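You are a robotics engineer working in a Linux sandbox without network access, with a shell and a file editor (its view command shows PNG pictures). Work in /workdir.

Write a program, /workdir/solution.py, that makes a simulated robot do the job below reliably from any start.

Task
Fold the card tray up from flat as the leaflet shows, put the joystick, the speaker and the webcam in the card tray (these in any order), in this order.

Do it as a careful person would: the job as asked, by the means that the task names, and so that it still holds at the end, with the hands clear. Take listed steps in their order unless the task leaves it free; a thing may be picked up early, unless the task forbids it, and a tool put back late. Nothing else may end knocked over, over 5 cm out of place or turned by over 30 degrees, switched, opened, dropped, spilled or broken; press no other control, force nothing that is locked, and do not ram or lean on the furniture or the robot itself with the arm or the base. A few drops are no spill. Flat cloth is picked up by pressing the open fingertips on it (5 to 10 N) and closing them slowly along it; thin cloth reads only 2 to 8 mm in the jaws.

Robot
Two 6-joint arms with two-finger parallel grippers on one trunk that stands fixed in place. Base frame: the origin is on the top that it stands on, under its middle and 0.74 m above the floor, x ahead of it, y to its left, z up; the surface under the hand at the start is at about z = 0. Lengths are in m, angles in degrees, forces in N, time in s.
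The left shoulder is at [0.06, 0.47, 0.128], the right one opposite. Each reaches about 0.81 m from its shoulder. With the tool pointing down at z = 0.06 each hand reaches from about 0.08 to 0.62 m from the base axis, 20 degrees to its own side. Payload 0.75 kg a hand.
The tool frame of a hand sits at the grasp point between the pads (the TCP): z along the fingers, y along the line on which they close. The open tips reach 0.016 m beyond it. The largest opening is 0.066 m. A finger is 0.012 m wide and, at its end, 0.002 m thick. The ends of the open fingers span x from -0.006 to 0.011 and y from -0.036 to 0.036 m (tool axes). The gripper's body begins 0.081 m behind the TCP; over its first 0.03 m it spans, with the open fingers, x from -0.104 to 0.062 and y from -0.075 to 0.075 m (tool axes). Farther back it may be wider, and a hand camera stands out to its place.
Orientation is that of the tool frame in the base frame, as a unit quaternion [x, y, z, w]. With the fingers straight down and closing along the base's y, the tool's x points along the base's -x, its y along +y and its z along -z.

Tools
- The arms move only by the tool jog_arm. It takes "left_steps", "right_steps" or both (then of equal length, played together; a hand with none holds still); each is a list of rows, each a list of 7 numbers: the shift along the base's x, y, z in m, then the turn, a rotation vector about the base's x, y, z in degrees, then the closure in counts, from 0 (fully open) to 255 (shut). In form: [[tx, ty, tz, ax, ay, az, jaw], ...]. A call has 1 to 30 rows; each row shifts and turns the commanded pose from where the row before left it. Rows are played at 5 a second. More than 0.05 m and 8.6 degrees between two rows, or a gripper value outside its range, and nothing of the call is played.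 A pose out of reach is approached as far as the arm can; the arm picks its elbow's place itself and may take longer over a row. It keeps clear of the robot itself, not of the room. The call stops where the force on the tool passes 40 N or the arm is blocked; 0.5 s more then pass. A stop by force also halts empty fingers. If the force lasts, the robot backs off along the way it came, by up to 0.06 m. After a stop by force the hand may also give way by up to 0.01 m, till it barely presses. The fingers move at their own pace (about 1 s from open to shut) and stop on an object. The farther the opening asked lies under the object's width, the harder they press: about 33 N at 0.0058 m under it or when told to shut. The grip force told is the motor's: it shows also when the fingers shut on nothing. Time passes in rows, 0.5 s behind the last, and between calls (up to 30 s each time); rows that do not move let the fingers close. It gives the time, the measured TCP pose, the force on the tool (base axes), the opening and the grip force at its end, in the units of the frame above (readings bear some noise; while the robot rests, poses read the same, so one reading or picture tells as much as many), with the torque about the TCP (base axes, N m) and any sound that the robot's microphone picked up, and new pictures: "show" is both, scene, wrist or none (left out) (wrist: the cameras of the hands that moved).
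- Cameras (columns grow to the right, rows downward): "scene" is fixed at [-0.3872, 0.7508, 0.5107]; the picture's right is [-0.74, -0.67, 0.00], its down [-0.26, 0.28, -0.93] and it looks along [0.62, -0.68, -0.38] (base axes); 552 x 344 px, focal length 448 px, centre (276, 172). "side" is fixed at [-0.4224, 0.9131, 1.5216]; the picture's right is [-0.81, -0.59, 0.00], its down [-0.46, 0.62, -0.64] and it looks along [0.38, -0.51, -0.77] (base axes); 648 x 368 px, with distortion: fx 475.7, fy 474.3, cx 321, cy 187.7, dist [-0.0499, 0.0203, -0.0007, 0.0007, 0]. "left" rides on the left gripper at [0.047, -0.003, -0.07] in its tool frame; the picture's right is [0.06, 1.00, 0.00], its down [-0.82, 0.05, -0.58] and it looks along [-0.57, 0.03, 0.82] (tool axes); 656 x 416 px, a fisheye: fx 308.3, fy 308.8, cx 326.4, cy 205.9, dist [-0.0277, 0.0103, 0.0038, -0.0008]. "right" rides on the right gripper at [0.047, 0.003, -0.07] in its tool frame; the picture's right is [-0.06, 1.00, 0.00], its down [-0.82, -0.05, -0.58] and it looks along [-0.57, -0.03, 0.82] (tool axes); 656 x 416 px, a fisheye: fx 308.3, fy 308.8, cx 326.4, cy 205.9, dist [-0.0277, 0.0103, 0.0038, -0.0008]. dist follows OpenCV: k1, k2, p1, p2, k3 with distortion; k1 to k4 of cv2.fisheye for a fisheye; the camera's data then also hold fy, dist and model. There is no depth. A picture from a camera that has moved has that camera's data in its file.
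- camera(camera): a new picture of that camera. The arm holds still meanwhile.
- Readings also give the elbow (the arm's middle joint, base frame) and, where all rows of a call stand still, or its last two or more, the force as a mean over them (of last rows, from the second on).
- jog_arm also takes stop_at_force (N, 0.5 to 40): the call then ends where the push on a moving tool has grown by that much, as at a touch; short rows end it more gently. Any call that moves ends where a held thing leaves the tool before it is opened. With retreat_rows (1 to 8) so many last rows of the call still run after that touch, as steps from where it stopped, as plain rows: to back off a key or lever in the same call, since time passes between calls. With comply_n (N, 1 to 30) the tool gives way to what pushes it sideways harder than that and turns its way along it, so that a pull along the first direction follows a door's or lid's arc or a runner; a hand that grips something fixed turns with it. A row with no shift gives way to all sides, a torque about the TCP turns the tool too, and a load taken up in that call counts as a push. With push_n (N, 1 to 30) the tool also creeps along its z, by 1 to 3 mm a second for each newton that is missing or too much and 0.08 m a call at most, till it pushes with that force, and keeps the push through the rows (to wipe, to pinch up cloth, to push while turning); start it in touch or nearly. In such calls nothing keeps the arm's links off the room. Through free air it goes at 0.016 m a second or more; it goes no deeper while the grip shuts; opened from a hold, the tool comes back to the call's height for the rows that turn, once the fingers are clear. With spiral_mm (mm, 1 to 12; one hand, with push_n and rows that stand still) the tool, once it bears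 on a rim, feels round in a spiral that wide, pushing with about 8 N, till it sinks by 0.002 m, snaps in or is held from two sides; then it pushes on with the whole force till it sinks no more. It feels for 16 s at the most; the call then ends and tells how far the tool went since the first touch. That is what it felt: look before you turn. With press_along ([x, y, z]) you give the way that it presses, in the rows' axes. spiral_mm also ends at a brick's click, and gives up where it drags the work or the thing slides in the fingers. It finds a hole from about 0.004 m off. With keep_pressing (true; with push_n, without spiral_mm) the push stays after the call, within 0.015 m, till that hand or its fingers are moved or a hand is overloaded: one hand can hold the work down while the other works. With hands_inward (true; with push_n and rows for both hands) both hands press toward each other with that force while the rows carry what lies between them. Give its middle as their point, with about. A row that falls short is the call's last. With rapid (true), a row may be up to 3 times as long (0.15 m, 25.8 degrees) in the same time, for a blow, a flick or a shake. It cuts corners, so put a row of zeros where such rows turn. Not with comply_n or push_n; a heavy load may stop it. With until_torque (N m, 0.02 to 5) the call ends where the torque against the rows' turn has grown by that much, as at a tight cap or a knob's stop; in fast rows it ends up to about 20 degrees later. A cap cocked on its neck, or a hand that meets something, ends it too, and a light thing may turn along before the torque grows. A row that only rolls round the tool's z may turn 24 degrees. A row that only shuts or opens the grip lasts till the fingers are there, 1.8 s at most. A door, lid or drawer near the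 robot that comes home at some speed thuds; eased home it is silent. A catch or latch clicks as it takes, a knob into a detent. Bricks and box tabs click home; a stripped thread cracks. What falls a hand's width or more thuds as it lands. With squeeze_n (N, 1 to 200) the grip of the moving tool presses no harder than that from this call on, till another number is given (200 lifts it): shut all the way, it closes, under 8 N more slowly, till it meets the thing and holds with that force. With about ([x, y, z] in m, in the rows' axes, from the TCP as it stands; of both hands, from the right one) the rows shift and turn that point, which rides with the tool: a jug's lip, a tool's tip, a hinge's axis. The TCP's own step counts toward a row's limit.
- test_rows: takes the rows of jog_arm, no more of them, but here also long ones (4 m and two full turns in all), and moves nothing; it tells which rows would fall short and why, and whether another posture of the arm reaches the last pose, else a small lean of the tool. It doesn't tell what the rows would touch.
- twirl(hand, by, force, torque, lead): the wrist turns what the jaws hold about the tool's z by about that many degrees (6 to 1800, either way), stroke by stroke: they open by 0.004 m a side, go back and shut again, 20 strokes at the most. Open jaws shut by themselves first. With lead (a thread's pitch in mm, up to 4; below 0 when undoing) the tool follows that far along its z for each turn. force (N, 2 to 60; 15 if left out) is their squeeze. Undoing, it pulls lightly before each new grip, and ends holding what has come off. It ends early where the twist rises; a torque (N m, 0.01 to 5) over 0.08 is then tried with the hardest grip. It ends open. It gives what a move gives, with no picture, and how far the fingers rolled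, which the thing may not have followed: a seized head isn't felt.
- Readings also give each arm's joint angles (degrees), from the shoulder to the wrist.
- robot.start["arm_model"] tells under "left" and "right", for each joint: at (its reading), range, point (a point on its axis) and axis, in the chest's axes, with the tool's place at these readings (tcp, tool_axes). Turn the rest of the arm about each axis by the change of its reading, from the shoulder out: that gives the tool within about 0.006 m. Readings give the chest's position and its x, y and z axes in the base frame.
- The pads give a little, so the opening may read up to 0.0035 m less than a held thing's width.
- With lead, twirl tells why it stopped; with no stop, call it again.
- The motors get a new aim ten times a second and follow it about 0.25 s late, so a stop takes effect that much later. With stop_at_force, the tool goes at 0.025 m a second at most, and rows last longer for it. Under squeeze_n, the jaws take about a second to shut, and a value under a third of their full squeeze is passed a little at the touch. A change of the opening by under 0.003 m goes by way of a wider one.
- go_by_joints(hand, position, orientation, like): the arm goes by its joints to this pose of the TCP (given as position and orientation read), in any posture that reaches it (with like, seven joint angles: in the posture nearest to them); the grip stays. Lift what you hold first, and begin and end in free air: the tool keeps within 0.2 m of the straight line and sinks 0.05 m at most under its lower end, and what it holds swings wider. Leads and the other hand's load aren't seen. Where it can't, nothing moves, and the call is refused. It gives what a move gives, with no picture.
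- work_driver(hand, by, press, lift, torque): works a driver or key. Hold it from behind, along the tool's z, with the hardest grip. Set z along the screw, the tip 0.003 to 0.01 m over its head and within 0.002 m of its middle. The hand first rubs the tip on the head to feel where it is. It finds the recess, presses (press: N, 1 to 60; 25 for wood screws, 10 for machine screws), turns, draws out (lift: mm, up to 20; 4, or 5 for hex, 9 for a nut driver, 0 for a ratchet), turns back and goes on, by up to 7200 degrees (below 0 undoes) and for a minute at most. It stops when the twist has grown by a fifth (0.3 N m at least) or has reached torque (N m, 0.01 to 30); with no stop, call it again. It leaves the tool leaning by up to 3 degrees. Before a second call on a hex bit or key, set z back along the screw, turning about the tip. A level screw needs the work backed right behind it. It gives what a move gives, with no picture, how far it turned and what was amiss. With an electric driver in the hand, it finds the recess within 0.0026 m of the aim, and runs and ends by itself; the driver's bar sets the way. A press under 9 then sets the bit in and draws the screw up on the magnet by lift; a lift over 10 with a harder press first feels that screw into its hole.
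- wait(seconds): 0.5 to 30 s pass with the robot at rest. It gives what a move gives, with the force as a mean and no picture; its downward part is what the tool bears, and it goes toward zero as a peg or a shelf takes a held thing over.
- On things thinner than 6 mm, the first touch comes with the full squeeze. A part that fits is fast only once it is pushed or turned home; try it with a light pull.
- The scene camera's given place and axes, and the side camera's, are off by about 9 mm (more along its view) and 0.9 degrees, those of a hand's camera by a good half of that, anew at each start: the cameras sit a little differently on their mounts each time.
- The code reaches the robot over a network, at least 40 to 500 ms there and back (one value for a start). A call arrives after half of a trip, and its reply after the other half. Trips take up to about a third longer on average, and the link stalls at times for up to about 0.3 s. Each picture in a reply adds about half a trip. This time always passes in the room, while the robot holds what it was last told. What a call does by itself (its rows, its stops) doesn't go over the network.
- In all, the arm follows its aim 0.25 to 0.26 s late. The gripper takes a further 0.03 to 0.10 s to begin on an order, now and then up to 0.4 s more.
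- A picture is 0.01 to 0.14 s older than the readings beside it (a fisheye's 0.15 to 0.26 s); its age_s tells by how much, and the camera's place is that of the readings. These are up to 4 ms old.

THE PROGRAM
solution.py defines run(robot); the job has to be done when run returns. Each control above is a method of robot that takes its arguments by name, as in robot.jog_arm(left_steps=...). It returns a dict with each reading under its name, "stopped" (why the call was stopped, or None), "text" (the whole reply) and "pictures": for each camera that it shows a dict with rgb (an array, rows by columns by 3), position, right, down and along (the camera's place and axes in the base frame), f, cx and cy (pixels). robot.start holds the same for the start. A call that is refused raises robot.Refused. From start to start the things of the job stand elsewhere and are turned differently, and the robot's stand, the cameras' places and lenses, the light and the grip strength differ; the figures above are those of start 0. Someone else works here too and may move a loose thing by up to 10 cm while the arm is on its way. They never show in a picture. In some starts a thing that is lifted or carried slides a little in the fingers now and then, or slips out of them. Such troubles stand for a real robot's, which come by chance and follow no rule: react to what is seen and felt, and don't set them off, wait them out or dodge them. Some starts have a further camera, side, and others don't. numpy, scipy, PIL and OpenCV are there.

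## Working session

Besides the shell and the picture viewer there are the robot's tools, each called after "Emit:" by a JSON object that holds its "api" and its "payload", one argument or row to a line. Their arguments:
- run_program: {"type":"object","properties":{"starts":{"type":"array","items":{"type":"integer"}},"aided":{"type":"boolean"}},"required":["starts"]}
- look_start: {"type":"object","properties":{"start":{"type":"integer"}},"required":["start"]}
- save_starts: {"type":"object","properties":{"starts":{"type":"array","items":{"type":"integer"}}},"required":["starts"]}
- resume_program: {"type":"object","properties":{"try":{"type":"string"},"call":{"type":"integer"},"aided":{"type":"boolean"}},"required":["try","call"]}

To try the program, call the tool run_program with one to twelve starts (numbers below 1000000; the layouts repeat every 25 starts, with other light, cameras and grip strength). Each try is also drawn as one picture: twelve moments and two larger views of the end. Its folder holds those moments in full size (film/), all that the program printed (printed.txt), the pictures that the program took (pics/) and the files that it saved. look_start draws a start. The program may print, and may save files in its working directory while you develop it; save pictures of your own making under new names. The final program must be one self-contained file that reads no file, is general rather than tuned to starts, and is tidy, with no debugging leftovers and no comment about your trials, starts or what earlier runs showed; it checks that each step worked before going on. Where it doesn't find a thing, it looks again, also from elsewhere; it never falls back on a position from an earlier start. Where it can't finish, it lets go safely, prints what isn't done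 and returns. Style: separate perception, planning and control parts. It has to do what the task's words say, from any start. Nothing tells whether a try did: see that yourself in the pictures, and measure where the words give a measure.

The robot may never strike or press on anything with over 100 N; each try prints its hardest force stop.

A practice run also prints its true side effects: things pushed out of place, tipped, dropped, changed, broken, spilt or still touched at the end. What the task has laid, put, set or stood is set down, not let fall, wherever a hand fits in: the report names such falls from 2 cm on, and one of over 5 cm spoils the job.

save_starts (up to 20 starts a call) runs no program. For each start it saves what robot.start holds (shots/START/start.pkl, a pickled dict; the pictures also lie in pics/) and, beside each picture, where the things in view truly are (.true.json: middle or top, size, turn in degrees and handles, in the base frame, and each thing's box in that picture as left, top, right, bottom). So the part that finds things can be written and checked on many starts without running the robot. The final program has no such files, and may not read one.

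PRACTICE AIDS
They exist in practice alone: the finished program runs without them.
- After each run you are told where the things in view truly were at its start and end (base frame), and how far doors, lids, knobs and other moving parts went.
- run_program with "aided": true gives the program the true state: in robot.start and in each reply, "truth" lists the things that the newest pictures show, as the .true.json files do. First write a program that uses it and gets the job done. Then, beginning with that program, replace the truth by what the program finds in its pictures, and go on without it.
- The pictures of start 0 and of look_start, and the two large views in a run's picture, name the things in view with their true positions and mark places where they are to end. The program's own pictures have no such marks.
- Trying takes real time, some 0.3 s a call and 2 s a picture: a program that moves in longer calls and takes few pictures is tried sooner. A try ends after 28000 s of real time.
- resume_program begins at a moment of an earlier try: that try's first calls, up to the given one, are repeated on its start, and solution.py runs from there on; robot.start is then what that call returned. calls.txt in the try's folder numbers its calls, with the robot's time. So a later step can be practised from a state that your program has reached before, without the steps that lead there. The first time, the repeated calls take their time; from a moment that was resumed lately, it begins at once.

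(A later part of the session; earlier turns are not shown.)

```bash
cd /workdir; cat src/f_plan.py
```

```text
# ---------------------------------------------------------------------------
# Planning: the hands' ways. Plain numbers in this part are mm, degrees and N.
# ---------------------------------------------------------------------------

OTHER = {'left': 'right', 'right': 'left'}
WALL_SIGN = {'front': -1, 'back': 1}
INNER, MIDDLE, OUTER = -1, 0, 1     # the finger nearer to the tray's middle, the line between, the farther one
SAFE_HEIGHT = 115
OPEN = 66
WALL_RAISED, WALL_GRIPS, WALL_STANDS, EAR_IN = 9, 60, 72, 66      # the least angles that serve the next move
EDGE_RAISED = 7


@dataclass
class Step:
    """A stretch of a hand's way. What is left out stays as it was, save the push."""
    pose: np.ndarray = None
    opening: float = None
    push: np.ndarray = None
    speed: float = 0.18
    rows: int = 1


def hand_axes(hand, tilt=0.0, lean=0.0, yaw=0.0):
    """Fingers down and closing along x; tilted to point away from the arm, leant about y, turned about z."""
    s = SIGN[hand]
    return turn(Z, s * yaw) @ turn(X, -s * tilt) @ turn(Y, lean) @ tool_axes(-Z, s * X)


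def direction(degrees):
    return np.array([np.cos(np.radians(degrees)), np.sin(np.radians(degrees))])


def rest_pose(hand):
    return pose(hand_axes(hand), (0.16, SIGN[hand] * 0.24, 0.2))


def survey_poses(hand, centre):
    """Poses from which a hand's camera sees the flat card in many ways."""
    near = [((-0.01, 0.11, 0.09), 0, 20, -25), ((0.01, 0.08, 0.12), 32, -14, -20)]
    far = [((0.08, 0.21, 0.12), 24, 0, 30), ((0.02, 0.22, 0.13), 0, -12, 20)]
    stations = [near[0], far[0], near[1], far[1]] if hand == 'left' else [far[0], near[0], far[1], near[1]]
    return [pose(hand_axes(hand, *angles), (centre[0] + x, centre[1] + SIGN[hand] * y, z))
            for (x, y, z), *angles in stations]


def overview_pose(hand, card):
    """A pose over a hand's own end of the card, from which its camera sees all of the card."""
    return card.frame @ pose(hand_axes(hand), np.array([0, SIGN[hand] * 165, 165]) * MM)


def rise(tool):
    """Straight up, till the fingertips are above every part of the card."""
    return Step(moved(tool, np.r_[0, 0, max(0, SAFE_HEIGHT * MM - apply(tool, TIP)[2]), 0, 0, 0]), speed=0.12)


def press_pose(hand, card, x=0, y=40, tilt=25, height=0):
    """Both fingertips on the tray's floor, y toward the hand's own end."""
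    point = np.array([x, SIGN[hand] * y, 1.5 + height]) * MM
    return card.frame @ tool_at(point, hand_axes(hand, tilt), TIP + X * TIP_HALF_WIDTH)


def press_down(hand, card, opening=50, force=23, **where):
    return [Step(press_pose(hand, card, height=SAFE_HEIGHT, **where), opening * MM),
            Step(press_pose(hand, card, height=10, **where), speed=0.12),
            Step(press_pose(hand, card, **where), speed=0.04), Step(push=-Z * force, rows=2)]


class Section:
    """An upright plane across a crease, along which a hand closes: u runs outward from the crease, z up."""

    def __init__(self, card, origin, outward, axes, tilted=False):
        self.origin = apply(card.frame, np.r_[origin, 0] * MM)
        self.outward = card.frame[:3, :3] @ outward
        self.axes = card.frame[:3, :3] @ axes
        self.side = np.sign(self.axes[:, 1] @ self.outward)
        self.corner = X * TIP_HALF_WIDTH * tilted

    def step(self, finger, point, roll=0, opening=0, **how):
        """A fingertip to a point (u, z), with the hand rolled toward the tray's middle."""
        place = self.origin + (self.outward * point[0] + Z * point[1]) * MM
        R = turn(np.cross(self.outward, Z), roll) @ self.axes
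        return Step(tool_at(place, R, fingertip(finger * self.side, opening * MM) + self.corner), opening * MM, **how)

    def tip(self, arm, finger):
        offset = apply(arm.tool, fingertip(finger * self.side, arm.width) + self.corner) - self.origin
        return np.array([offset @ self.outward, offset[2]]) / MM


def wall_section(card, wall, hand, y, tilt):
    sx = WALL_SIGN[wall]
    return Section(card, (sx * 66, SIGN[hand] * y), X * sx, hand_axes(hand, tilt), True)


def end_section(card, end, y=95.8):
    return Section(card, (0, SIGN[end] * y), Y * SIGN[end], tool_axes(-Z, Y))


class Pinch:
    """Raises a flat panel: one fingertip stands just inside its crease, the other lifts its edge by friction."""
    BITE = 9    # how much narrower than the panel the fingers are told to close

    def __init__(self, section, length, inset, roll=0.0):
        self.section, self.length, self.inset, self.roll = section, length, inset, roll

    def span(self, roll):
        """The opening at which the outer finger still meets the edge."""
        angle = roll + np.degrees(np.arcsin(self.inset / self.length * np.sin(np.radians(roll))))
        return np.linalg.norm(direction(angle) * self.length + (self.inset, 0))

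    def holds(self, width):
        return width / MM > self.span(self.roll) - self.BITE + 2.5

    def slid_to(self, width):
        """The same pinch, with the inner finger as near to the crease as the grip's width tells."""
        return Pinch(self.section, self.length, min(self.inset, width / MM + 1.5 - self.length), self.roll)

    def over(self, height, **how):
        return self.section.step(INNER, (-self.inset, height), self.roll, OPEN, **how)

    def land(self, force):
        return [self.over(1.5, speed=0.03), Step(push=-Z * force, rows=2)]

    def hold(self, roll, force, rows=1):
        step = self.section.step(INNER, (-self.inset, 1.5), roll, self.span(roll), push=-Z * force, rows=rows)
        return replace(step, opening=step.opening - self.BITE * MM)

    def lift(self, roll, force):
        return [self.hold(r, force) for r in np.linspace(self.roll, roll, int(np.ceil((roll - self.roll) / 2.5)) + 1)[1:]]

    def let_go(self, roll, width):
        opening = min(OPEN, width / MM + 8)
        return [self.section.step(INNER, (-self.inset, z), r, opening, **how)
                for z, r, how in ((2.5, roll, {'rows': 2}), (5, roll, {'rows': 2}), (60, roll * 0.4, {'speed': 0.08}))]


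def wall_pinches(card, wall, attempt=0):
    """The upright hand that starts a long wall, and the tilted one that takes it over, with their pinches."""
    first = 'left' if wall == 'back' else 'right'
    roll = (-1.5, -2.3, -0.8)[attempt % 3]
    return {first: Pinch(wall_section(card, wall, first, 82, 3), 47.2, 16.3, roll),
            OTHER[first]: Pinch(wall_section(card, wall, OTHER[first], 75, 32), 47.2, 14, 2)}


def flap_pinch(card, end, attempt=0):
    return Pinch(end_section(card, end, 142.7), 50.7, 12.8, (-1.5, -2.3, -0.8)[attempt % 3])


class WallPush:
    """One hand's outer finger gets under a raised long wall and folds it over; the other holds the floor."""
    OPENING = 45

    def __init__(self, card, wall):
        self.hand = 'right' if wall == 'back' else 'left'
        self.section = wall_section(card, wall, self.hand, 40, 32)
        self.holder = dict(opening=36, x=-WALL_SIGN[wall] * 14, tilt=42)
        self.start = card.angle(wall)

    @staticmethod
    def contact(angle):
        face = direction(angle - 90) * 0.75 + (0, 0.75)
        if angle > 90:
            return face + direction(angle) * 34
        return np.maximum(face + direction(angle) * np.interp(angle, (50, 80), (44.2, 47.2)) - (0, 13), (-99, 3))

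    def outside(self, height=3, **how):
        return self.section.step(OUTER, (self.contact(self.start)[0] + 8, height), 0, self.OPENING, **how)

    def at(self, angle):
        return self.section.step(OUTER, self.contact(angle), 0, self.OPENING, speed=0.05)

    def over(self, angle):
        return [self.outside(speed=0.08)] + [self.at(a) for a in np.linspace(self.start, angle, 17)]

    def back(self, angle):
        return [self.at(a) for a in np.arange(angle - 8, 75, -8)] + [self.section.step(OUTER, (14, 70), 0, self.OPENING)]

    def reached(self, arm):
        u, z = self.section.tip(arm, OUTER)
        return np.degrees(np.arctan2(z - 0.75, u))


class EarPush:
    """A fingertip sweeps an ear inward, low on its outer face, and far enough for it to stay across the end."""
    OVERFOLD = 147
    HOLDER = dict(y=45, tilt=31, force=20)

    def __init__(self, card, end, wall):
        self.card, self.end, self.sx = card, end, WALL_SIGN[wall]
        self.start = min(card.angle(f'{end} {wall}'), 30) - 13
        self.lean = direction(card.angle(wall))[0]

    def at(self, angle, height=None, **how):
        height = height or 21 + 48 * self.lean * direction(np.clip(angle, 0, 90))[1]
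        radius, clearance = np.interp(angle, (-20, 0, 60), (34, 42, 48)), np.interp(angle, (90, 150), (1, 2.5))
        point = (66 + 21 * self.lean, 93.4) + direction(90 + angle) * radius + direction(angle) * clearance
        opening = np.interp(angle, (40, 85), (30, 4)) * MM
        R = (turn(Y, -self.sx * np.interp(angle, (85, 135), (0, 12)))
             @ hand_axes(self.end, np.interp(angle, (20, 90), (28, 38))))
        tip = fingertip(np.sign(R[0, 1] * self.sx), opening) - X * TIP_HALF_WIDTH
        place = np.r_[point * (self.sx, SIGN[self.end]), height] * MM
        return Step(self.card.frame @ tool_at(place, R, tip), opening, **how)

    def above(self):
        return self.at(self.start, 70)

    def over(self):
        return ([self.above(), self.at(self.start, speed=0.08)]
                + [self.at(angle, speed=0.05) for angle in np.linspace(self.start, self.OVERFOLD, 19)[1:]])

    def back(self):
        return [self.at(angle, speed=0.06) for angle in np.arange(self.OVERFOLD - 10, 65, -10)] + [self.at(66, 70)]


class Flap:
    """An end flap of outer wall, top and inner wall, and the ways of the hand on its side that fold it."""
    OUTER_WALL, TOP, INNER_WALL = 46.9, 4.7, 46.0
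    RAMP = -28      # the roll at which the back of a finger slopes under an edge
    HOLDER = dict(tilt=26)

    def __init__(self, card, end):
        self.section = end_section(card, end)
        self.outer, self.top, self.inner = (card.angle(f'{end} {part}') for part in ('outer', 'top', 'inner'))
        self.fold = self.top + self.inner

    @property
    def closed(self):
        return self.outer > 78 and self.fold > 125

    @property
    def creased(self):
        return self.fold > 36

    @property
    def edge(self):
        return (direction(self.outer) * self.OUTER_WALL + direction(self.outer + self.top) * self.TOP
                + direction(self.outer + self.fold) * self.INNER_WALL)

    @property
    def tip(self):
        """The part of the flap that lies farthest out."""
        return direction(self.outer) * self.OUTER_WALL if self.creased else self.edge

    def above(self):
        return self.section.step(INNER, (87, 70), -20)

    def outside(self, height, **how):
        return self.section.step(INNER, (self.tip[0] + 10, height), self.RAMP, **how)

    def carry(self, lowest):
        """The shut fingers push under the raised tip and carry it up till the outer wall stands."""
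        reach, start = np.linalg.norm(self.tip), np.degrees(np.arctan2(self.tip[1], self.tip[0]))
        points = []
        for angle in np.arange(0, 81 - start, 5):
            u, z = direction(start + angle) * (reach - np.interp(angle, (0, 10, 30, 60), (7, 8, 4, 1)))
            points.append((u + 3, max(lowest, z - np.interp(angle, (0, 10, 50, 80), (10, 8, 14, 16)))))
        points += [np.array(point) * reach / 97 for point in ((8, 80), (-10, 80))]
        return ([self.outside(40), self.outside(max(lowest, self.tip[1] - 10), speed=0.06)]
                + [self.section.step(INNER, point, self.RAMP, speed=0.04) for point in points])

    def leave(self):
        height = np.linalg.norm(self.tip) - 12
        return [self.section.step(INNER, point, self.RAMP, speed=0.08) for point in ((45, height), (70, 105))]

    def around(self, outer, pointing, back=0, opening=0, **how):
        """The jaws around the inner wall and the top, with their tips at the top's crease."""
        point = direction(outer) * (self.OUTER_WALL - 2) + (0, 0.75) + direction(pointing) * back
        return self.section.step(MIDDLE, point, pointing - 90, opening, **how)

    def straddle(self, back, **how):
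        return self.around(self.outer, self.outer + self.fold, back, 40, **how)

    def crease(self):
        """The shut jaws bend the top's crease alone, which is stiffer than its neighbour till it has been bent."""
        return [self.around(self.outer - 5, 90, speed=0.03), self.around(35, 115, speed=0.03)]

    def release(self):
        return [self.around(42, 100, speed=0.05), Step(opening=40 * MM, rows=4), self.around(42, 95, 62, 40, speed=0.08)]

    def on_inner_wall(self, outer, pointing, clear=0, **how):
        """The inner finger on the inner wall, with the hand rolled so that the other finger passes low outside."""
        pointing = min(pointing, 150)
        point = direction(outer) * 47.7 + direction(pointing) * 37 + direction(pointing - 90) * (2 + clear)
        return self.section.step(INNER, point, -42, 60, **how)

    def before_tuck(self, height=0):
        step = self.on_inner_wall(self.outer, self.outer + self.fold, 10)
        return replace(step, pose=moved(step.pose, np.r_[0, 0, height * MM, 0, 0, 0]))

    def between(self, inner, outer, force=0):
        """The two fingertips at two points."""
        u, z = np.subtract(outer, inner)
        return self.section.step(INNER, inner, np.degrees(np.arctan2(z, u)), np.hypot(u, z), push=-Z * force, speed=0.04)

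    def pressing(self, slope, outer, force=0):
        """The inner finger near the edge of the sloping inner wall, while the other backs the outer wall."""
        return self.between((-self.TOP, 47.6) + direction(180 + slope) * 37 + direction(90 + slope) * 2, outer, force)

    def stand(self):
        """Stands the outer wall up by pushing on the inner wall, till the outer finger is behind it."""
        way = [self.on_inner_wall(a, a + self.fold + 10, speed=0.04) for a in np.linspace(min(self.outer, 70), 75, 4)]
        return [self.before_tuck()] + way + [self.pressing(-33, (9, 31)), self.pressing(-18, (4, 32)),
                                             self.pressing(0, (3.5, 31), 2)]

    def roll_down(self):
        return [self.pressing(14, (3, 28), 4), self.pressing(30, (3, 23), 4)]

    def over_end(self):
        return replace(self.between((-40, 75), (10, 68)), speed=0.15)

    def lower(self):
        return [self.pressing(45, (3, 19), 4), self.between((-19, 14), (2, 14), 2)]

    def clamp(self, height=13, **how):
        return replace(self.section.step(INNER, (-5.5, height), 0, 6, **how), opening=0.0)

    def unclamp(self):
        return [self.section.step(INNER, (-24, 10), 0, 40, rows=4)]


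def on_end_wall(card, end, height=0, **how):
    """Both fingertips on the top of an end wall, over its tabs."""
    return Step(card.frame @ tool_at(np.array([0, SIGN[end] * 90, 49 + height]) * MM, hand_axes(end)), 50 * MM, **how)


def wall_grip(card, hand, height=28, **how):
    """The jaws around the standing back wall, by which the card is moved."""
    return Step(wall_section(card, 'back', hand, 25, 20).step(MIDDLE, (1, height)).pose, **how)


def ears_in(card, end):
    return min(card.angle(f'{end} {wall}') for wall in WALL_SIGN) > EAR_IN or Flap(card, end).closed


def next_move(card, latched):
    """The next thing to do to the card, in the leaflet's order, and the part to do it to."""
    for wall in ('back', 'front'):
        if card.angle(wall) < WALL_STANDS - 14 * any(card.angle(f'{end} {wall}') > 30 for end in HANDS):
            return 'fold_wall' if card.angle(wall) > WALL_RAISED else 'raise_wall', wall
    for end in ('right', 'left'):
        if Flap(card, end).edge[1] < EDGE_RAISED and max(card.angle(f'{end} {wall}') for wall in WALL_SIGN) < 30:
            return 'raise_flap', end
    for end in ('left', 'right'):
        if not ears_in(card, end):
            return 'fold_ears', end
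    for end in ('right', 'left'):
        flap = Flap(card, end)
        if flap.closed:
            if end not in latched:
                return 'seat_flap', end
        elif flap.outer < 26:
            return 'stand_flap', end
        else:
            return 'tuck_flap' if flap.creased else 'crease_flap', end
    return None


# ---------------------------------------------------------------------------
# Planning: the parts
# ---------------------------------------------------------------------------

CARRY_HEIGHT = 60
GRIP_HEIGHT = 2.5       # of the fingertips above what a part stands on


def search_poses():
    """Poses from which the right hand's camera looks down on the table beside the card."""
    return [pose(hand_axes('right', -20), (x, y, 0.25)) for x, y in ((0.18, -0.17), (0.2, -0.29), (0.08, -0.22), (0.3, -0.22))]


def upright(point, height, yaw, opening=None, **how):
    """The right hand's fingertips over a point of the table, closing along a direction (radians)."""
    return Step(tool_at(np.r_[point, height * MM], hand_axes('right', yaw=-np.degrees(yaw))), opening, **how)


def over_part(point, yaw):
    """A pose from which the right hand's camera looks straight down on a point."""
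    R = hand_axes('right', -18, yaw=-np.degrees(yaw))
    return Step(tool_at(np.r_[point, 0.2], R, np.array([47, 0, -70]) * MM), OPEN * MM)


def choose_grip(part, others):
    """The direction to close in, and the opening to come with: clear of other parts and of the trunk."""
    options = []
    for yaw, width in part.spans():
        opening = min(OPEN * MM, width + 22 * MM)
        for turned in (yaw - np.pi, yaw, yaw + np.pi):
            T = upright(part.centre, 6, turned).pose
            tips = apply(T, [fingertip(side, opening + 10 * MM) for side in (-1, 1)])[:, :2]
            room = [np.linalg.norm(tips - other.centre, axis=1).min() - other.radius - 6 * MM for other in others]
            room += [np.linalg.norm(apply(T, HAND_BODY)[:, :2], axis=1).min() - TRUNK_RADIUS_HIGH, (opening - width) / 2]
            if abs(turned) < np.radians(115):
                options.append((min(room + [10 * MM]) - 0.002 * abs(turned), turned, opening))
    return max(options)[1:]


def slots(card):
    return apply(card.frame, [(0, y * MM, 0) for y in (50, 0, -50)])[:, :2]


def free_spot(card, inside):
    """The first free place of the row along the tray's middle, else the place farthest from the parts in it."""
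    def room(point):
        return min([np.linalg.norm(point - part.centre) - part.radius for part in inside], default=1)

    grid = apply(card.frame, [(x * MM, y * MM, 0) for x in (0, -12, 12, -24, 24) for y in range(-54, 55, 6)])[:, :2]
    return next((point for point in slots(card) if room(point) > 21 * MM), max(grid, key=room))


# ---------------------------------------------------------------------------
# Planning: where the card has to lie for each stage
# ---------------------------------------------------------------------------

HAND_BODY = np.array([(x, side * y, z) for side in (-1, 1) for x, y, z in (
    (22, 77, -78), (-22, 77, -78), (-108, 27, -92), (-108, 27, -135), (62, 35, -80))]) * MM
TRUNK_RADIUS_LOW, TRUNK_RADIUS_HIGH = 0.082, 0.045     # what fingertips and the rest of a hand keep from the trunk
WRIST_REACH = (0.13, 0.602)                            # least from the waist's axis, most from the shoulder
LEAFLET_SLOPE = np.tan(np.radians(56))
ROOM_NEEDED, ROOM_TO_SPARE = 5 * MM, 11 * MM


def holder_extremes(card, hand, **how):
    return [(hand, Step(press_down(hand, card, **how)[2].pose, 0.05))]


def wall_extremes(card, wall):
    push = WallPush(card, wall)
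    steps = [(push.hand, push.outside()), (push.hand, push.at(150))] + holder_extremes(card, OTHER[push.hand], **push.holder)
    if card.angle(wall) < WALL_RAISED:
        steps += [(hand, pinch.over(0)) for hand, pinch in wall_pinches(card, wall).items()]
    return steps


def ear_extremes(card, end):
    pushes = [EarPush(card, end, wall) for wall in WALL_SIGN]
    return ([(end, push.at(angle, 12)) for push in pushes for angle in (push.start, 20, 60, push.OVERFOLD)]
            + holder_extremes(card, OTHER[end], **EarPush.HOLDER))


def pinch_extremes(card, end):
    return [(end, step) for step in (flap_pinch(card, end).over(0), flap_pinch(card, end).hold(38, 0))]


def flap_extremes(card, end):
    flap = Flap(card, end)
    steps = (flap.outside(2), flap.around(35, 115), flap.on_inner_wall(40, 90), *flap.lower())
    return [(end, step) for step in steps] + holder_extremes(card, OTHER[end], **Flap.HOLDER)


def packing_extremes(card, hand):
    return [(hand, upright(point, height, card.place[2], OPEN * MM)) for point in slots(card) for height in (3, 100)]


class Room:
    """What is in the way of the card and the hands: the trunk, the leaflet, and whatever lies to the right."""

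    def __init__(self, shoulders, leaflet, card):
        self.shoulders, self.leaflet = shoulders, leaflet
        self.right_bound = card_points(card)[:, 1].min()

    def margins(self, places, card, steps):
        """For each place of the card, the least room left to it and to hands at these steps."""
        local = inverse(card.frame)
        rotations = np.array([planar(*place)[:3] for place in places])

        def spread(points):
            return np.einsum('nij,kj->nki', rotations, np.c_[apply(local, points), np.ones(len(points))])

        def before_leaflet(points):
            return (points[..., 2] / LEAFLET_SLOPE - apply(inverse(self.leaflet), points)[..., 0]).min(axis=1)

        sheet = spread(card_points(card))
        margins = [before_leaflet(sheet), 4 * (sheet[..., 1].min(axis=1) - self.right_bound + 6 * MM)]
        for hand, step in steps:
            tips = spread(apply(step.pose, [fingertip(side, step.opening + 4 * MM) for side in (-1, 1)]))
            body = spread(apply(step.pose, HAND_BODY))
            wrist = spread(apply(step.pose, [-Z * WRIST_TO_TCP]))[:, 0] - self.shoulders[hand]
            margins += [before_leaflet(tips), before_leaflet(body), tips[..., 1].min(axis=1) - self.right_bound,
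                        np.linalg.norm(tips[..., :2], axis=-1).min(axis=1) - TRUNK_RADIUS_LOW,
                        np.linalg.norm(body[..., :2], axis=-1).min(axis=1) - TRUNK_RADIUS_HIGH,
                        np.linalg.norm(wrist[:, :2], axis=1) - WRIST_REACH[0],
                        WRIST_REACH[1] - np.linalg.norm(wrist, axis=1)]
        return np.min(margins, axis=0)

    def better_place(self, card, steps, needed=ROOM_NEEDED):
        """The nearest place with ample room for these steps, or None where the card may stay."""
        yaws = np.radians(np.arange(-14, 15, 2)) if card.angle('back') > WALL_GRIPS else card.place[2:]
        places = np.array([(x, y, yaw) for x in np.arange(0.11, 0.235, 0.005) for y in np.arange(0, 0.185, 0.01)
                           for yaw in yaws])
        now, *margins = self.margins(np.vstack([card.place, places]), card, steps)
        way = np.linalg.norm((places - card.place) * (1, 1, 0.15), axis=1)
        best = np.argmax(np.minimum(margins, needed + ROOM_TO_SPARE) - 0.02 * way - 0.01 * np.abs(places[:, 2]))
        return places[best] if now < min(needed, margins[best] - 4 * MM) else None
```

```bash
cd /workdir; cat src/e_rig.py; cat dev/h.py
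```

```text
# ---------------------------------------------------------------------------
# Control: moving soft arms to true poses
# ---------------------------------------------------------------------------

# How far each joint lags behind its command (radians): a fixed part, and a part per metre of the hand's lever.
JOINT_FRICTION = np.radians([[0.32, 0.03, 0.44, 0.15, 0.09, 0.35], [0, 1.43, 0, 0, 0, 0]])
JOINT_SAG = np.radians([[0, 0.3, 0, 0, 0, 0], [0, 2.9, 2.0, 0, 5.5, 0]])
JOINT_STIFFNESS = np.array([115, 290, 250, 30, 50, 15.0])            # N m per radian
ROW_TIME = 0.2
FULL_SQUEEZE = 200


class Arm:
    def __init__(self, hand, start):
        self.hand = hand
        self.shoulder = np.array(start['arm_model'][hand]['point'][1]) + start['chest position']
        self.offsets = np.zeros(6)
        self.read(start)
        self.told_mount = inverse(self.read_pose) @ Picture(start['pictures'][hand]).told_pose
        self.mount = self.told_mount
        self.command = self.read_pose
        self.aim = self.tool
        self.opening = FULL_OPENING
        self.push = np.zeros(3)
        self.heading = np.zeros(6)
        self.trim = np.zeros(6)

    def read(self, reply):
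        hand = self.hand
        self.read_pose = pose(Rotation.from_quat(reply[f'{hand}_orientation']).as_matrix(), reply[f'{hand}_position'])
        q = np.radians(reply[f'{hand}_joint angles'])[[0, 1, 3, 4, 5, 6]]
        q[[0, 3, 5]] *= -SIGN[hand]
        try:
            self.joints = solve_joints(self.shoulder, self.read_pose, q)
        except Failure:
            self.joints = q
        self.width = reply[f'{hand}_grip_width']
        self.grip = reply[f'{hand}_grasp_force']
        self.wrench = np.r_[reply[f'{hand}_ft_force'], reply[f'{hand}_ft_torque']]

    @property
    def tool(self):
        return forward(self.shoulder, self.joints + self.offsets)[0]

    def lag(self, q, wrench, heading):
        """How far the joints stay behind their command by sag, by a load on the world and by friction."""
        T, J = forward(self.shoulder, q)
        levers = J[2] + np.cross(J[3:].T, -0.12 * T[:3, 2])[:, 2]
        sag = JOINT_SAG[0] + JOINT_SAG[1] * levers
        friction = JOINT_FRICTION[0] + JOINT_FRICTION[1] * np.abs(levers)
        return sag + J.T @ wrench / JOINT_STIFFNESS + friction * heading

    def learn_trim(self):
        """In free air, notes what the joints lag beyond what was foreseen."""
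        lag = solve_joints(self.shoulder, self.command, self.joints) - self.joints
        self.trim = lag - self.lag(self.joints, np.zeros(6), self.heading)

    def commands_for(self, steps):
        """Poses and closures that lead through the steps, each ahead of its aim by sag, friction and load."""
        commands = []
        q = solve_joints(self.shoulder, self.aim, self.joints + self.offsets)
        for step in steps:
            start, goal = self.aim, self.aim if step.pose is None else step.pose
            push = np.zeros(3) if step.push is None else step.push
            self.opening = self.opening if step.opening is None else step.opening
            way = pose_error(goal, start)
            pace = min(1.0, step.speed / 0.12)
            count = max(step.rows, int(np.ceil(np.linalg.norm(way[:3]) / (step.speed * ROW_TIME) - 1e-6)),
                        int(np.ceil(np.degrees(np.linalg.norm(way[3:])) / (2 + 4.5 * pace) - 1e-6)))
            for share in np.arange(1, count + 1) / count:
                aim = moved(start, way * share)
                q, before = solve_joints(self.shoulder, aim, q), q
                self.heading = np.clip(self.heading + (q - before) / np.radians(0.03), -1, 1)
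                force = self.push + (push - self.push) * share
                lead = self.lag(q, np.r_[force, np.cross(aim[:3, :3] @ TIP, force)], self.heading) + self.trim
                commands.append((forward(self.shoulder, q - self.offsets + lead)[0], self.closure))
            self.aim, self.push = goal, push
        return commands

    def row_to(self, command, closure):
        """The row toward a commanded pose, as far as one row may go."""
        way = pose_error(command, self.command)
        way /= max(1, np.linalg.norm(way[:3]) / 0.049, np.degrees(np.linalg.norm(way[3:])) / 8.5)
        self.command = moved(self.command, way)
        return np.r_[way[:3], np.degrees(way[3:])].tolist() + [closure]

    @property
    def closure(self):
        return int(round(255 * (1 - self.opening / FULL_OPENING)))


class Rig:
    """The robot, moved by true tool poses."""

    def __init__(self, robot):
        self.robot = robot
        self.arms = {hand: Arm(hand, robot.start) for hand in HANDS}
        self.reply = robot.start
        self.slipped = False
        self.clicks = 0

    def take(self, reply):
        self.reply = reply
        self.clicks += sum(line.count('click') for line in reply['text'].splitlines() if line.startswith('heard'))
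        for arm in self.arms.values():
            arm.read(reply)
        return reply

    def anchor(self, hand, goal):
        """Goes by the joints, which leaves the commanded pose known."""
        arm = self.arms[hand]
        before = arm.joints
        self.take(self.robot.go_by_joints(hand=hand, position=goal[:3, 3].tolist(),
                                          orientation=Rotation.from_matrix(goal[:3, :3]).as_quat().tolist()))
        arm.command, arm.aim, arm.heading = goal, arm.tool, np.sign(arm.joints - before)
        arm.push, arm.trim = np.zeros(3), np.zeros(6)

    def move(self, ways, squeeze=None, rest=0, show=False):
        """Plays each hand's steps, together. Notes in self.slipped whether a held thing left a hand."""
        self.slipped = False
        try:
            commands = {hand: self.arms[hand].commands_for(steps) for hand, steps in ways.items()}
            count = max(map(len, commands.values())) + rest
            for own in commands.values():
                own += own[-1:] * (count - len(own))
            played = 0
            while played < count:
                played += self.play({hand: own[played:played + 30] for hand, own in commands.items()},
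                                    squeeze, show and played + 30 >= count)
        except Failure:
            for hand in ways:
                self.arms[hand].aim, self.arms[hand].push = self.arms[hand].tool, np.zeros(3)
            raise

    def play(self, commands, squeeze, show):
        """One call of rows. Returns how many of them were played."""
        before = {hand: self.arms[hand].command for hand in commands}
        call = {f'{hand}_steps': [self.arms[hand].row_to(*command) for command in own]
                for hand, own in commands.items()}
        call.update({'squeeze_n': squeeze} if squeeze else {}, **({'show': 'wrist'} if show else {}))
        try:
            reply = self.take(self.robot.jog_arm(**call))
        except self.robot.Refused as refusal:
            for hand, command in before.items():
                self.arms[hand].command = command
            raise Failure(f'a move was refused: {refusal}')
        stop = reply['stopped'] or next((line for line in reply['text'].splitlines() if 'out of reach' in line), None)
        if not stop:
            return 30
        for hand in commands:
            self.arms[hand].command = self.arms[hand].read_pose
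        if 'left the tool' not in stop:
            raise Failure(stop)
        self.slipped = True
        return int(re.search(r'row (\d+)', stop).group(1))

    def recover(self):
        """After a move that was cut short: eases the grips, lifts the hands clear and draws them apart."""
        for hand, arm in self.arms.items():
            arm.aim, arm.trim = arm.tool, np.zeros(6)
            up = rise(arm.aim)
            aside = Step(moved(up.pose, np.r_[0, SIGN[hand] * 0.03, 0, 0, 0, 0]))
            for steps in ([Step(opening=min(FULL_OPENING, arm.width + 0.015), rows=3), up], [aside]):
                with suppress(Failure):
                    self.move({hand: steps}, squeeze=FULL_SQUEEZE)
        for hand, arm in self.arms.items():
            with suppress(self.robot.Refused):
                self.anchor(hand, moved(arm.read_pose, np.r_[0, 0, 0.02, 0, 0, 0]))

    def wait(self, seconds):
        self.take(self.robot.wait(seconds=seconds))

    def settle(self, hands, tolerance=0.8 * MM, tries=3):
        """Corrects free hands until they stand at their aims."""
        for _ in range(tries):
            ways = {}
            for hand in hands:
                arm = self.arms[hand]
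                arm.learn_trim()
                error = pose_error(arm.aim, arm.tool)
                if np.linalg.norm(error[:3]) > tolerance or np.linalg.norm(error[3:]) > tolerance / 0.1:
                    ways[hand] = [Step(arm.aim)]
                    arm.aim = arm.tool
            if not ways:
                return
            self.move(ways, rest=1)

    def view(self, hand, fresh=False):
        """The picture that came with the last move, or a new one."""
        if fresh or hand not in self.reply.get('pictures', {}):
            self.take(self.robot.camera(camera=hand))
        arm = self.arms[hand]
        return View(Picture(self.reply['pictures'][hand]), arm.tool @ arm.mount, hand, arm.joints, arm.width)


import os,pickle,builtins,time,traceback
np.set_printoptions(precision=1,suppress=True,linewidth=200)
import re
START=int(re.findall(r'start(\d+)',os.getcwd()+' start0')[0])
def print(*a):
    with open('log.txt','a') as f: builtins.print(*a,file=f)
TRUTH={}; FRESH=set(); NPIC=[0]
SHORT={c:''.join(w[0] for w in c.split()) for c in CREASES}
def _note(rep):
    t=rep.get('truth')
    if t:
        if isinstance(t,dict): t=t.get('things',t)
        FRESH.clear()
        for x in t: TRUTH[x['name']]=x; FRESH.add(x['name'])
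def tname(c):
    return 'card tray '+(c+' wall' if c in('front','back') or c.endswith(('outer','inner')) else c.replace('top','wall top') if c.endswith('top') else c+' ear')
def tangle(c): return TRUTH.get(tname(c),{}).get('now',0.0)
def tstate():
    c=TRUTH.get('card tray')
    if not c: return ''
    return '(%.0f %.0f %.0f y%.0f t%.0f) '%(*(np.array(c['centre'])*1e3),c['yaw']+90,c['tilt'])+' '.join('%s%s%.0f'%(SHORT[k],'=' if tname(k) in FRESH else '~',tangle(k)) for k in CREASES if abs(tangle(k))>1.6)
_take=Rig.take
LAST=[{'text':''}]
LIMIT=[1150]
class TimeUp(BaseException): pass
def take(s,rep):
    if rep['time']>LIMIT[0]: raise TimeUp()
    for l in rep.get('text','').split('\n'):
        if any(w in l.lower() for w in('sound','click','thud','heard')) or l.startswith('stopped'): print('  >>',l[:90])
    LAST[0]=rep; _note(rep); return _take(s,rep)
Rig.take=take
_view=Rig.view
def view(s,hand,fresh=False):
    v=_view(s,hand,fresh); NPIC[0]+=1
    pickle.dump(dict(pic=s.reply['pictures'][hand],camera=v.camera,hand=hand,joints=v.joints,opening=v.opening,truth=copy.deepcopy(TRUTH),fresh=set(FRESH),time=s.reply['time'],mount=s.arms[hand].mount,offsets=s.arms[hand].offsets),open('v%03d.pkl'%NPIC[0],'wb'))
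    return v
Rig.view=view
def say(rig,tag,*hands):
    o='%.0f %s'%(rig.reply['time'],tag)
    for h in hands:
        a=rig.arms[h]; e=pose_error(a.tool,a.aim); o+=' %s e%s F%s w%.0f g%.0f'%(h[0],(e[:3]*1e3).round().astype(int),a.wrench[:3].round().astype(int),a.width*1e3,a.grip)
    extra=[x for x in rig.reply['text'].split('\n') if not x.startswith(('stopped','left_','right_','time','chest','truth','left joints','right joints','stops so')) and 'picture' not in x]
    print(o.replace('[ ','[').replace('  ',' '),tstate(),*[x[:160] for x in extra])
def guarded(f):
    def run(robot):
        _note(robot.start)
        try: f(robot)
        except BaseException: print(' '.join(l.strip().split(', ',1)[1] for l in traceback.format_exc().split('\n') if 'File' in l),traceback.format_exc().split('\n')[-2][:120],[l[:200] for l in LAST[0]['text'].split('\n') if 'reach' in l],tstate())
    return run
```

```bash
cd /workdir; cat src/g_job.py; cat dev/y1.py dev/y2.py dev/y3.py dev/y4.py dev/y5.py
```

```text
# ---------------------------------------------------------------------------
# Control: folding the tray
# ---------------------------------------------------------------------------

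def survey(rig):
    """Finds the flat card and calibrates the arms on it."""
    rig.move({hand: [Step(rest_pose(hand))] for hand in HANDS})
    for hand in HANDS:
        rig.anchor(hand, rest_pose(hand))
    rig.move({hand: [Step(pose(hand_axes(hand), (0.16, SIGN[hand] * 0.19, 0.18)))] for hand in HANDS}, rest=3, show=True)
    views = [rig.view(hand) for hand in HANDS]
    card = search_card(views[0], Card(np.array([0.18, 0.03, 0.0])), 0.16, 45)
    for poses in zip(*(survey_poses(hand, card.place) for hand in HANDS)):
        rig.move({hand: [Step(T)] for hand, T in zip(HANDS, poses)}, rest=3, show=True)
        views += [rig.view(hand) for hand in HANDS]
    sightings = []
    for view in views:
        fit = fit_card([view], card, np.full(15, 1e-6), np.r_[[0.02] * 3, [0.08] * 3], (45, 30, 16, 8, 4, 3))
        if fit.matched > 50:
            sightings.append((view, fit.matches[0]))
    models, place, misfit = calibrate(rig.arms, sightings, card.place)
    for hand, arm in rig.arms.items():
        arm.offsets, arm.mount = models[hand]
        arm.aim = arm.tool
    return Card(place)


class Folder:
    """Looks at the card, makes the next move that the leaflet asks for, and looks again."""
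    MOST_TRIES = 8
    EXTREMES = {'raise_wall': wall_extremes, 'fold_wall': wall_extremes, 'fold_ears': ear_extremes,
                'raise_flap': pinch_extremes, 'stand_flap': flap_extremes, 'pack': packing_extremes}

    def __init__(self, rig, card, room):
        self.rig, self.card, self.room = rig, card, room
        self.tries, self.troubles = Counter(), Counter()
        self.latched = set()

    def fold(self):
        self.inspect()
        while move := next_move(self.card, self.latched):
            name, part = move
            if self.tries[move] >= self.MOST_TRIES:
                raise Failure(f'could not {name.replace("_", " the ")} ({part})')
            try:
                self.make_room(name, part)
                getattr(self, name)(part, self.tries[move])
            except Failure as trouble:
                print(f'{name} {part}: {trouble}')
                self.troubles[move] += 1
                self.rig.recover()
            self.tries[move] += 1
            self.inspect()

    def go(self, hand, steps, **how):
        self.rig.move({hand: steps}, **how)

    def park(self, *hands, show=False):
        ways = {hand: [Step(), rise(self.rig.arms[hand].aim), Step(overview_pose(hand, self.card), OPEN * MM)]
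                for hand in hands}
        self.rig.move(ways, squeeze=FULL_SQUEEZE, rest=2 * show, show=show)

    def inspect(self):
        self.park(*HANDS, show=True)
        self.card = read_card([self.rig.view(hand) for hand in HANDS], self.card)

    def sight(self, hand, step=None):
        """Finds the card anew in the picture of a hand near its work, which cancels that arm's errors there."""
        if step:
            self.go(hand, [step], squeeze=FULL_SQUEEZE, rest=2, show=True)
        self.card = refit_card(self.rig.view(hand), self.card)
        return self.card

    def hold_floor(self, hand, **how):
        self.go(hand, press_down(hand, self.card, **how), squeeze=FULL_SQUEEZE)

    def make_room(self, name, part):
        for _ in range(3 if name in self.EXTREMES else 0):
            needed = ROOM_NEEDED + 6 * MM * self.troubles[name, part]
            place = self.room.better_place(self.card, self.EXTREMES[name](self.card, part), needed)
            if place is None:
                return
            self.slide(place)

    def slide(self, place):
        """Moves the card over the table: by its back wall once that stands, else under two fingertips."""
        hand = 'left' if self.card.place[1] + place[1] > 0.04 else 'right'
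        goal = Card(place, self.card.angles)
        aside = {OTHER[hand]: [Step(overview_pose(OTHER[hand], goal), speed=0.08)]}
        if self.card.angle('back') > WALL_GRIPS:
            self.go(hand, [wall_grip(self.card, hand, 85, opening=44 * MM), wall_grip(self.card, hand, speed=0.1)])
            self.go(hand, [Step(opening=0.0)], squeeze=14, rest=4)
            self.rig.move({hand: [wall_grip(goal, hand, speed=0.06)], **aside}, rest=1)
            self.rig.settle([hand], 1.5 * MM, 1)
            self.go(hand, [Step(opening=30 * MM, rows=3)], squeeze=FULL_SQUEEZE)
        else:
            self.hold_floor(hand, force=11)
            drag = np.r_[unit(place[:2] - self.card.place[:2] + 1e-6) * 7, -11]
            self.rig.move({hand: [Step(push=drag), Step(press_pose(hand, goal), push=drag, speed=0.05)], **aside}, rest=1)
        self.card = goal
        self.inspect()

    def pinch(self, hand, pinch, force, squeeze):
        self.go(hand, pinch.land(force))
        self.go(hand, [pinch.hold(pinch.roll, force, rows=3)], squeeze=squeeze, rest=3)

    def raise_wall(self, wall, attempt):
        """The upright hand lifts the edge a little; the tilted one, which has room to roll, takes it over."""
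        rig = self.rig
        rig.move({hand: [pinch.over(SAFE_HEIGHT), pinch.over(55)]
                  for hand, pinch in wall_pinches(self.card, wall, attempt).items()},
                 squeeze=FULL_SQUEEZE, rest=2, show=True)
        pinches = {hand: wall_pinches(self.sight(hand), wall, attempt)[hand] for hand in wall_pinches(self.card, wall)}
        (starter, first), (taker, second) = pinches.items()
        rig.move({hand: [pinch.over(9.5, speed=0.06)] for hand, pinch in pinches.items()}, rest=1)
        rig.settle(HANDS, 1.2 * MM, 2)
        self.pinch(starter, first, 18, 7)
        self.go(starter, first.lift(2.5, 18), rest=1)
        holds = first.holds(rig.arms[starter].width)
        if holds:
            self.pinch(taker, second, 18, 12)
            second = second.slid_to(rig.arms[taker].width)
            self.go(taker, [second.hold(second.roll, 18)], rest=2)
        self.go(starter, first.let_go(2.5, rig.arms[starter].width), squeeze=FULL_SQUEEZE)
        if holds:
            self.go(taker, second.lift(30, 14), squeeze=12, rest=8)
            self.go(taker, second.let_go(30, rig.arms[taker].width), squeeze=FULL_SQUEEZE)
            self.card = self.card.bent({wall: 15})

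    def fold_wall(self, wall, attempt):
        overfold = 147 + min(attempt, 2) * 4
        push = WallPush(self.card, wall)
        push = WallPush(self.sight(push.hand, push.outside(70)), wall)
        self.hold_floor(OTHER[push.hand], **push.holder)
        self.go(push.hand, push.over(overfold), rest=1)
        aim = overfold
        for _ in range(2):
            aim += np.clip(overfold - push.reached(self.rig.arms[push.hand]), -10, 10)
            self.go(push.hand, [push.at(aim)], rest=1)
        self.rig.wait(6)
        self.go(push.hand, push.back(overfold))
        self.card = self.card.bent({wall: 85})

    def fold_ears(self, end, attempt):
        walls = [wall for wall in WALL_SIGN if self.card.angle(f'{end} {wall}') < EAR_IN + 6]
        self.sight(end, EarPush(self.card, end, walls[0]).above())
        self.hold_floor(OTHER[end], **EarPush.HOLDER)
        for wall in walls:
            push = EarPush(self.card, end, wall)
            self.go(end, push.over())
            self.rig.wait(5)
            self.go(end, push.back())
            self.card = self.card.bent({f'{end} {wall}': 80})

    def bend_flap(self, end, outer, top, inner):
        self.card = self.card.bent({f'{end} outer': outer, f'{end} top': top, f'{end} inner': inner})

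    def raise_flap(self, end, attempt):
        roll = 26 if ears_in(self.card, end) else 34 + 2 * min(attempt, 2)
        pinch = flap_pinch(self.sight(end, flap_pinch(self.card, end).over(55)), end, attempt)
        self.go(end, [pinch.over(9, speed=0.06)], rest=1)
        self.rig.settle([end], 1.2 * MM, 2)
        self.pinch(end, pinch, 18, 7)
        self.go(end, pinch.lift(roll, 18), rest=8)
        self.go(end, pinch.let_go(roll, self.rig.arms[end].width), squeeze=FULL_SQUEEZE)
        self.bend_flap(end, 0, 1, 11)

    def stand_flap(self, end, attempt):
        if attempt > 1 and Flap(self.card, end).edge[1] < 12 and not Flap(self.card, end).creased:
            self.raise_flap(end, attempt)
        flap = Flap(self.sight(end, Flap(self.card, end).above()), end)
        self.hold_floor(OTHER[end], **Flap.HOLDER)
        self.go(end, flap.carry(1.5 - 1.5 * min(attempt, 2)))
        self.rig.wait(2)
        self.go(end, flap.leave())
        self.bend_flap(end, 45, flap.top + 3, flap.inner + 3)

    def crease_flap(self, end, attempt):
        flap = Flap(self.sight(end, Flap(self.card, end).straddle(62)), end)
        self.go(end, [flap.straddle(62), flap.straddle(15, speed=0.06), flap.straddle(0, speed=0.04)], rest=1)
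        self.rig.settle([end], 1 * MM, 2)
        self.go(end, [Step(opening=0.0)], squeeze=25, rest=6)
        self.go(end, flap.crease(), rest=1)
        self.rig.wait(3)
        self.go(end, flap.release(), squeeze=FULL_SQUEEZE)
        self.bend_flap(end, 38, 44, 10)

    def tuck_flap(self, end, attempt):
        self.latched.discard(end)
        flap = Flap(self.sight(end, Flap(self.card, end).before_tuck(40)), end)
        self.hold_floor(OTHER[end], **Flap.HOLDER)
        self.go(end, flap.stand())
        self.park(OTHER[end])
        self.go(end, flap.roll_down(), rest=1)
        if flap.section.tip(self.rig.arms[end], INNER)[1] > 41:
            raise Failure('the inner wall did not go down')
        self.latch(end, flap)

    def seat_flap(self, end, attempt):
        flap = Flap(self.sight(end, Flap(self.card, end).over_end()), end)
        self.go(end, [flap.over_end()])
        self.latch(end, flap)

    def latch(self, end, flap):
        """Clamps the inner wall to the outer one and presses both down, till the tabs click into their slots."""
        clicks = self.rig.clicks
        try:
            self.go(end, flap.lower())
            self.go(end, [flap.clamp(rows=4)], squeeze=FULL_SQUEEZE, rest=4)
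            self.go(end, [flap.clamp(11, push=-Z * 22, rows=4)], squeeze=14, rest=6)
            self.go(end, [Step(rows=2)] + flap.unclamp(), squeeze=FULL_SQUEEZE, rest=2)
            self.bend_flap(end, 89.5, 88, 92)
            self.go(end, [rise(self.rig.arms[end].aim)])
            self.sight(end, on_end_wall(self.card, end, 45))
            self.go(end, [on_end_wall(self.card, end, 5, speed=0.1), on_end_wall(self.card, end, speed=0.03),
                          Step(push=-Z * 25, rows=4)], rest=6)
        finally:
            if self.rig.clicks > clicks:
                self.latched.add(end)


# ---------------------------------------------------------------------------
# Control: packing the parts
# ---------------------------------------------------------------------------

class Packer:
    """Puts the parts into the folded tray with the right hand, one by one, looking before and after each."""
    COUNT = 3
    MOST_TRIES = 10

    def __init__(self, rig, folder):
        self.rig, self.folder, self.arm = rig, folder, rig.arms['right']

    def go(self, steps, **how):
        self.rig.move({'right': steps}, **how)

    def look(self, step):
        self.go([rise(self.arm.aim), step], squeeze=FULL_SQUEEZE, rest=2, show=True)
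        return self.rig.view('right')

    def pack(self):
        for _ in range(self.MOST_TRIES):
            try:
                self.folder.make_room('pack', 'right')
                inside = self.look_inside()
                if len(inside) >= self.COUNT:
                    return
                self.move_part(self.look_outside(self.COUNT - len(inside)), inside)
            except Failure as trouble:
                print(f'packing: {trouble}')
                self.rig.recover()
                self.folder.inspect()
        raise Failure('not all of the parts are in the tray')

    def look_inside(self):
        view = self.look(over_part(self.folder.card.place[:2], self.folder.card.place[2]))
        self.folder.card = refit_card(view, self.folder.card)
        return parts_inside(view, self.folder.card)

    def look_outside(self, wanted):
        parts = []
        for T in search_poses():
            for part in parts_outside(self.look(Step(T, OPEN * MM)), self.folder.card):
                if all(np.linalg.norm(part.centre - known.centre) > 20 * MM for known in parts):
                    parts.append(part)
            if len(parts) >= wanted:
                break
        if not parts:
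            raise Failure('no part is in sight')
        return parts

    def move_part(self, parts, inside):
        part = min(parts, key=lambda part: np.linalg.norm(part.centre - self.folder.card.place[:2]))
        yaw, _ = choose_grip(part, [other for other in parts if other is not part])
        near = parts_outside(self.look(over_part(part.centre, yaw)), self.folder.card)
        near.sort(key=lambda other: np.linalg.norm(other.centre - part.centre))
        if not near:
            raise Failure('the part is gone')
        part = near[0]
        yaw, opening = choose_grip(part, near[1:])
        low = part.foot / MM + GRIP_HEIGHT
        self.go([upright(part.centre, 75, yaw, opening), upright(part.centre, 46, yaw, speed=0.1)], rest=1)
        self.rig.settle(['right'], 1.2 * MM, 2)
        self.go([upright(part.centre, low, yaw, speed=0.05)], rest=1)
        self.go([Step(opening=0.0)], squeeze=20, rest=6)
        spot, turned = free_spot(self.folder.card, inside), self.folder.card.place[2]
        self.carry([upright(part.centre, CARRY_HEIGHT, yaw, speed=0.08), upright(spot, CARRY_HEIGHT, turned, speed=0.12)])
        self.carry([upright(spot, 14, turned, speed=0.06), upright(spot, GRIP_HEIGHT, turned, speed=0.025)], rest=2)
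        self.go([Step(opening=min(OPEN * MM, self.arm.width + 14 * MM), rows=4)], squeeze=FULL_SQUEEZE)
        self.go([upright(spot, 70, turned, speed=0.08)])

    def carry(self, steps, **how):
        if self.arm.width > 8 * MM:
            self.go(steps, **how)
        if self.arm.width <= 8 * MM:
            raise Failure('the part is not in the hand')
def with_truth(card): return card.bent({c:tangle(c) for c in CREASES})
def read_card(views,card):
    return fit_card(views,with_truth(card),np.r_[0.02,0.02,0.1,np.full(12,1e-3)],np.r_[[.001]*3,[.005]*3],(40,25,16,8,4,3)).card
def refit_card(view,card):
    return fit_card([view],with_truth(card),np.r_[0.02,0.02,0.1,np.full(12,1e-3)],np.r_[[.001]*3,[.005]*3],(25,16,8,4,3)).card
def true_leaflet():
    l=TRUTH['folding leaflet']; ly=np.radians(l['yaw']+90)
    return planar(*(np.array(l['centre'][:2])-np.array([np.cos(ly),np.sin(ly)])*0.0965),ly)
def logged(name):
    f=getattr(Folder,name)
    def g(s,*a,**k):
        if name!='inspect': print('%.0f'%s.rig.reply['time'],name,*[x*[1e3,1e3,57.3] if isinstance(x,np.ndarray) else x for x in a],'call',NCALL[0],'v%d'%(NPIC[0]+1))
        r=f(s,*a,**k)
        if name=='inspect': print('    ->',s.card.place*[1e3,1e3,57.3],tstate())
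        return r
    setattr(Folder,name,g)
for n in 'inspect slide raise_wall fold_wall fold_ears raise_flap stand_flap crease_flap tuck_flap seat_flap'.split(): logged(n)
NCALL=[0]; _t2=Rig.take
def t2(s,r): NCALL[0]+=1; return _t2(s,r)
Rig.take=t2
_go=Folder.go
def go(s,hand,steps,**how):
    _go(s,hand,steps,**how); a=s.rig.arms[hand]; e=pose_error(a.tool,a.aim)
    with open('moves.txt','a') as f: builtins.print(NCALL[0],'%.0f'%s.rig.reply['time'],hand[0],len(steps),'e',(e[:3]*1e3).round(),'F',a.wrench[:3].round(),'w%.1f g%.0f'%(a.width*1e3,a.grip),tstate(),file=f)
Folder.go=go
@guarded
def run(robot):
    LIMIT[0]=1000
    rig=Rig(robot); card=survey(rig)
    j=Folder(rig,card,Room({h:a.shoulder for h,a in rig.arms.items()},true_leaflet(),card))
    j.MOST_TRIES=4; p=Packer(rig,j)
    for T in search_poses(): p.look(Step(T,OPEN*MM))
    try: j.fold(); print('folded',rig.reply['time'],j.latched)
    except Failure as f: print('FAILED',f)
    p.pack(); j.inspect(); print('packed',rig.reply['time'])
_g3=Folder.go
def g3(s,hand,steps,**how):
    _g3(s,hand,steps,**how)
    if tangle(hand+' outer')>80 and tangle(hand+' top')>60: exact(s,hand,'   %d'%len(steps))
Folder.go=g3
def tparts():
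    return [Part(np.array(t['centre'][:2]),t['foot_top_z'][0],np.radians(t['yaw']),tuple(t['size'][:2]),n=='speaker') for n in('joystick','speaker','webcam') for t in [TRUTH[n]]]
def _in(p,card): return (np.abs(apply(inverse(card.frame),np.r_[p.centre,0])[:2])<(.066,.095)).all()
def parts_inside(view,card): return [p for p in tparts() if _in(p,card)]
def parts_outside(view,card): return [p for p in tparts() if not _in(p,card)]
def pstate(): return ' '.join('%s(%.0f %.0f %.0f y%.0f t%.0f)'%(n[:2],*np.array(t['centre'])*1e3,t['yaw'],t['tilt']) for n in('joystick','speaker','webcam') for t in [TRUTH.get(n)] if t)
_pg=Packer.go
def pg(s,steps,**how):
    _pg(s,steps,**how); a=s.arm; e=pose_error(a.tool,a.aim)
    with open('moves.txt','a') as f: builtins.print(NCALL[0],'%.0f'%s.rig.reply['time'],'P',len(steps),'v%d'%NPIC[0],(apply(a.tool,TIP)*1e3).round(),'e',(e[:3]*1e3).round(),'F',a.wrench[:3].round(),'w%.1f g%.0f'%(a.width*1e3,a.grip),pstate(),file=f)
Packer.go=pg
_mp=Packer.move_part
def mp(s,parts,inside):
    print('%.0f'%s.rig.reply['time'],'move_part',len(parts),len(inside),'call',NCALL[0],'v%d'%(NPIC[0]+1)); _mp(s,parts,inside); print('    -> []',pstate())
Packer.move_part=mp
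```

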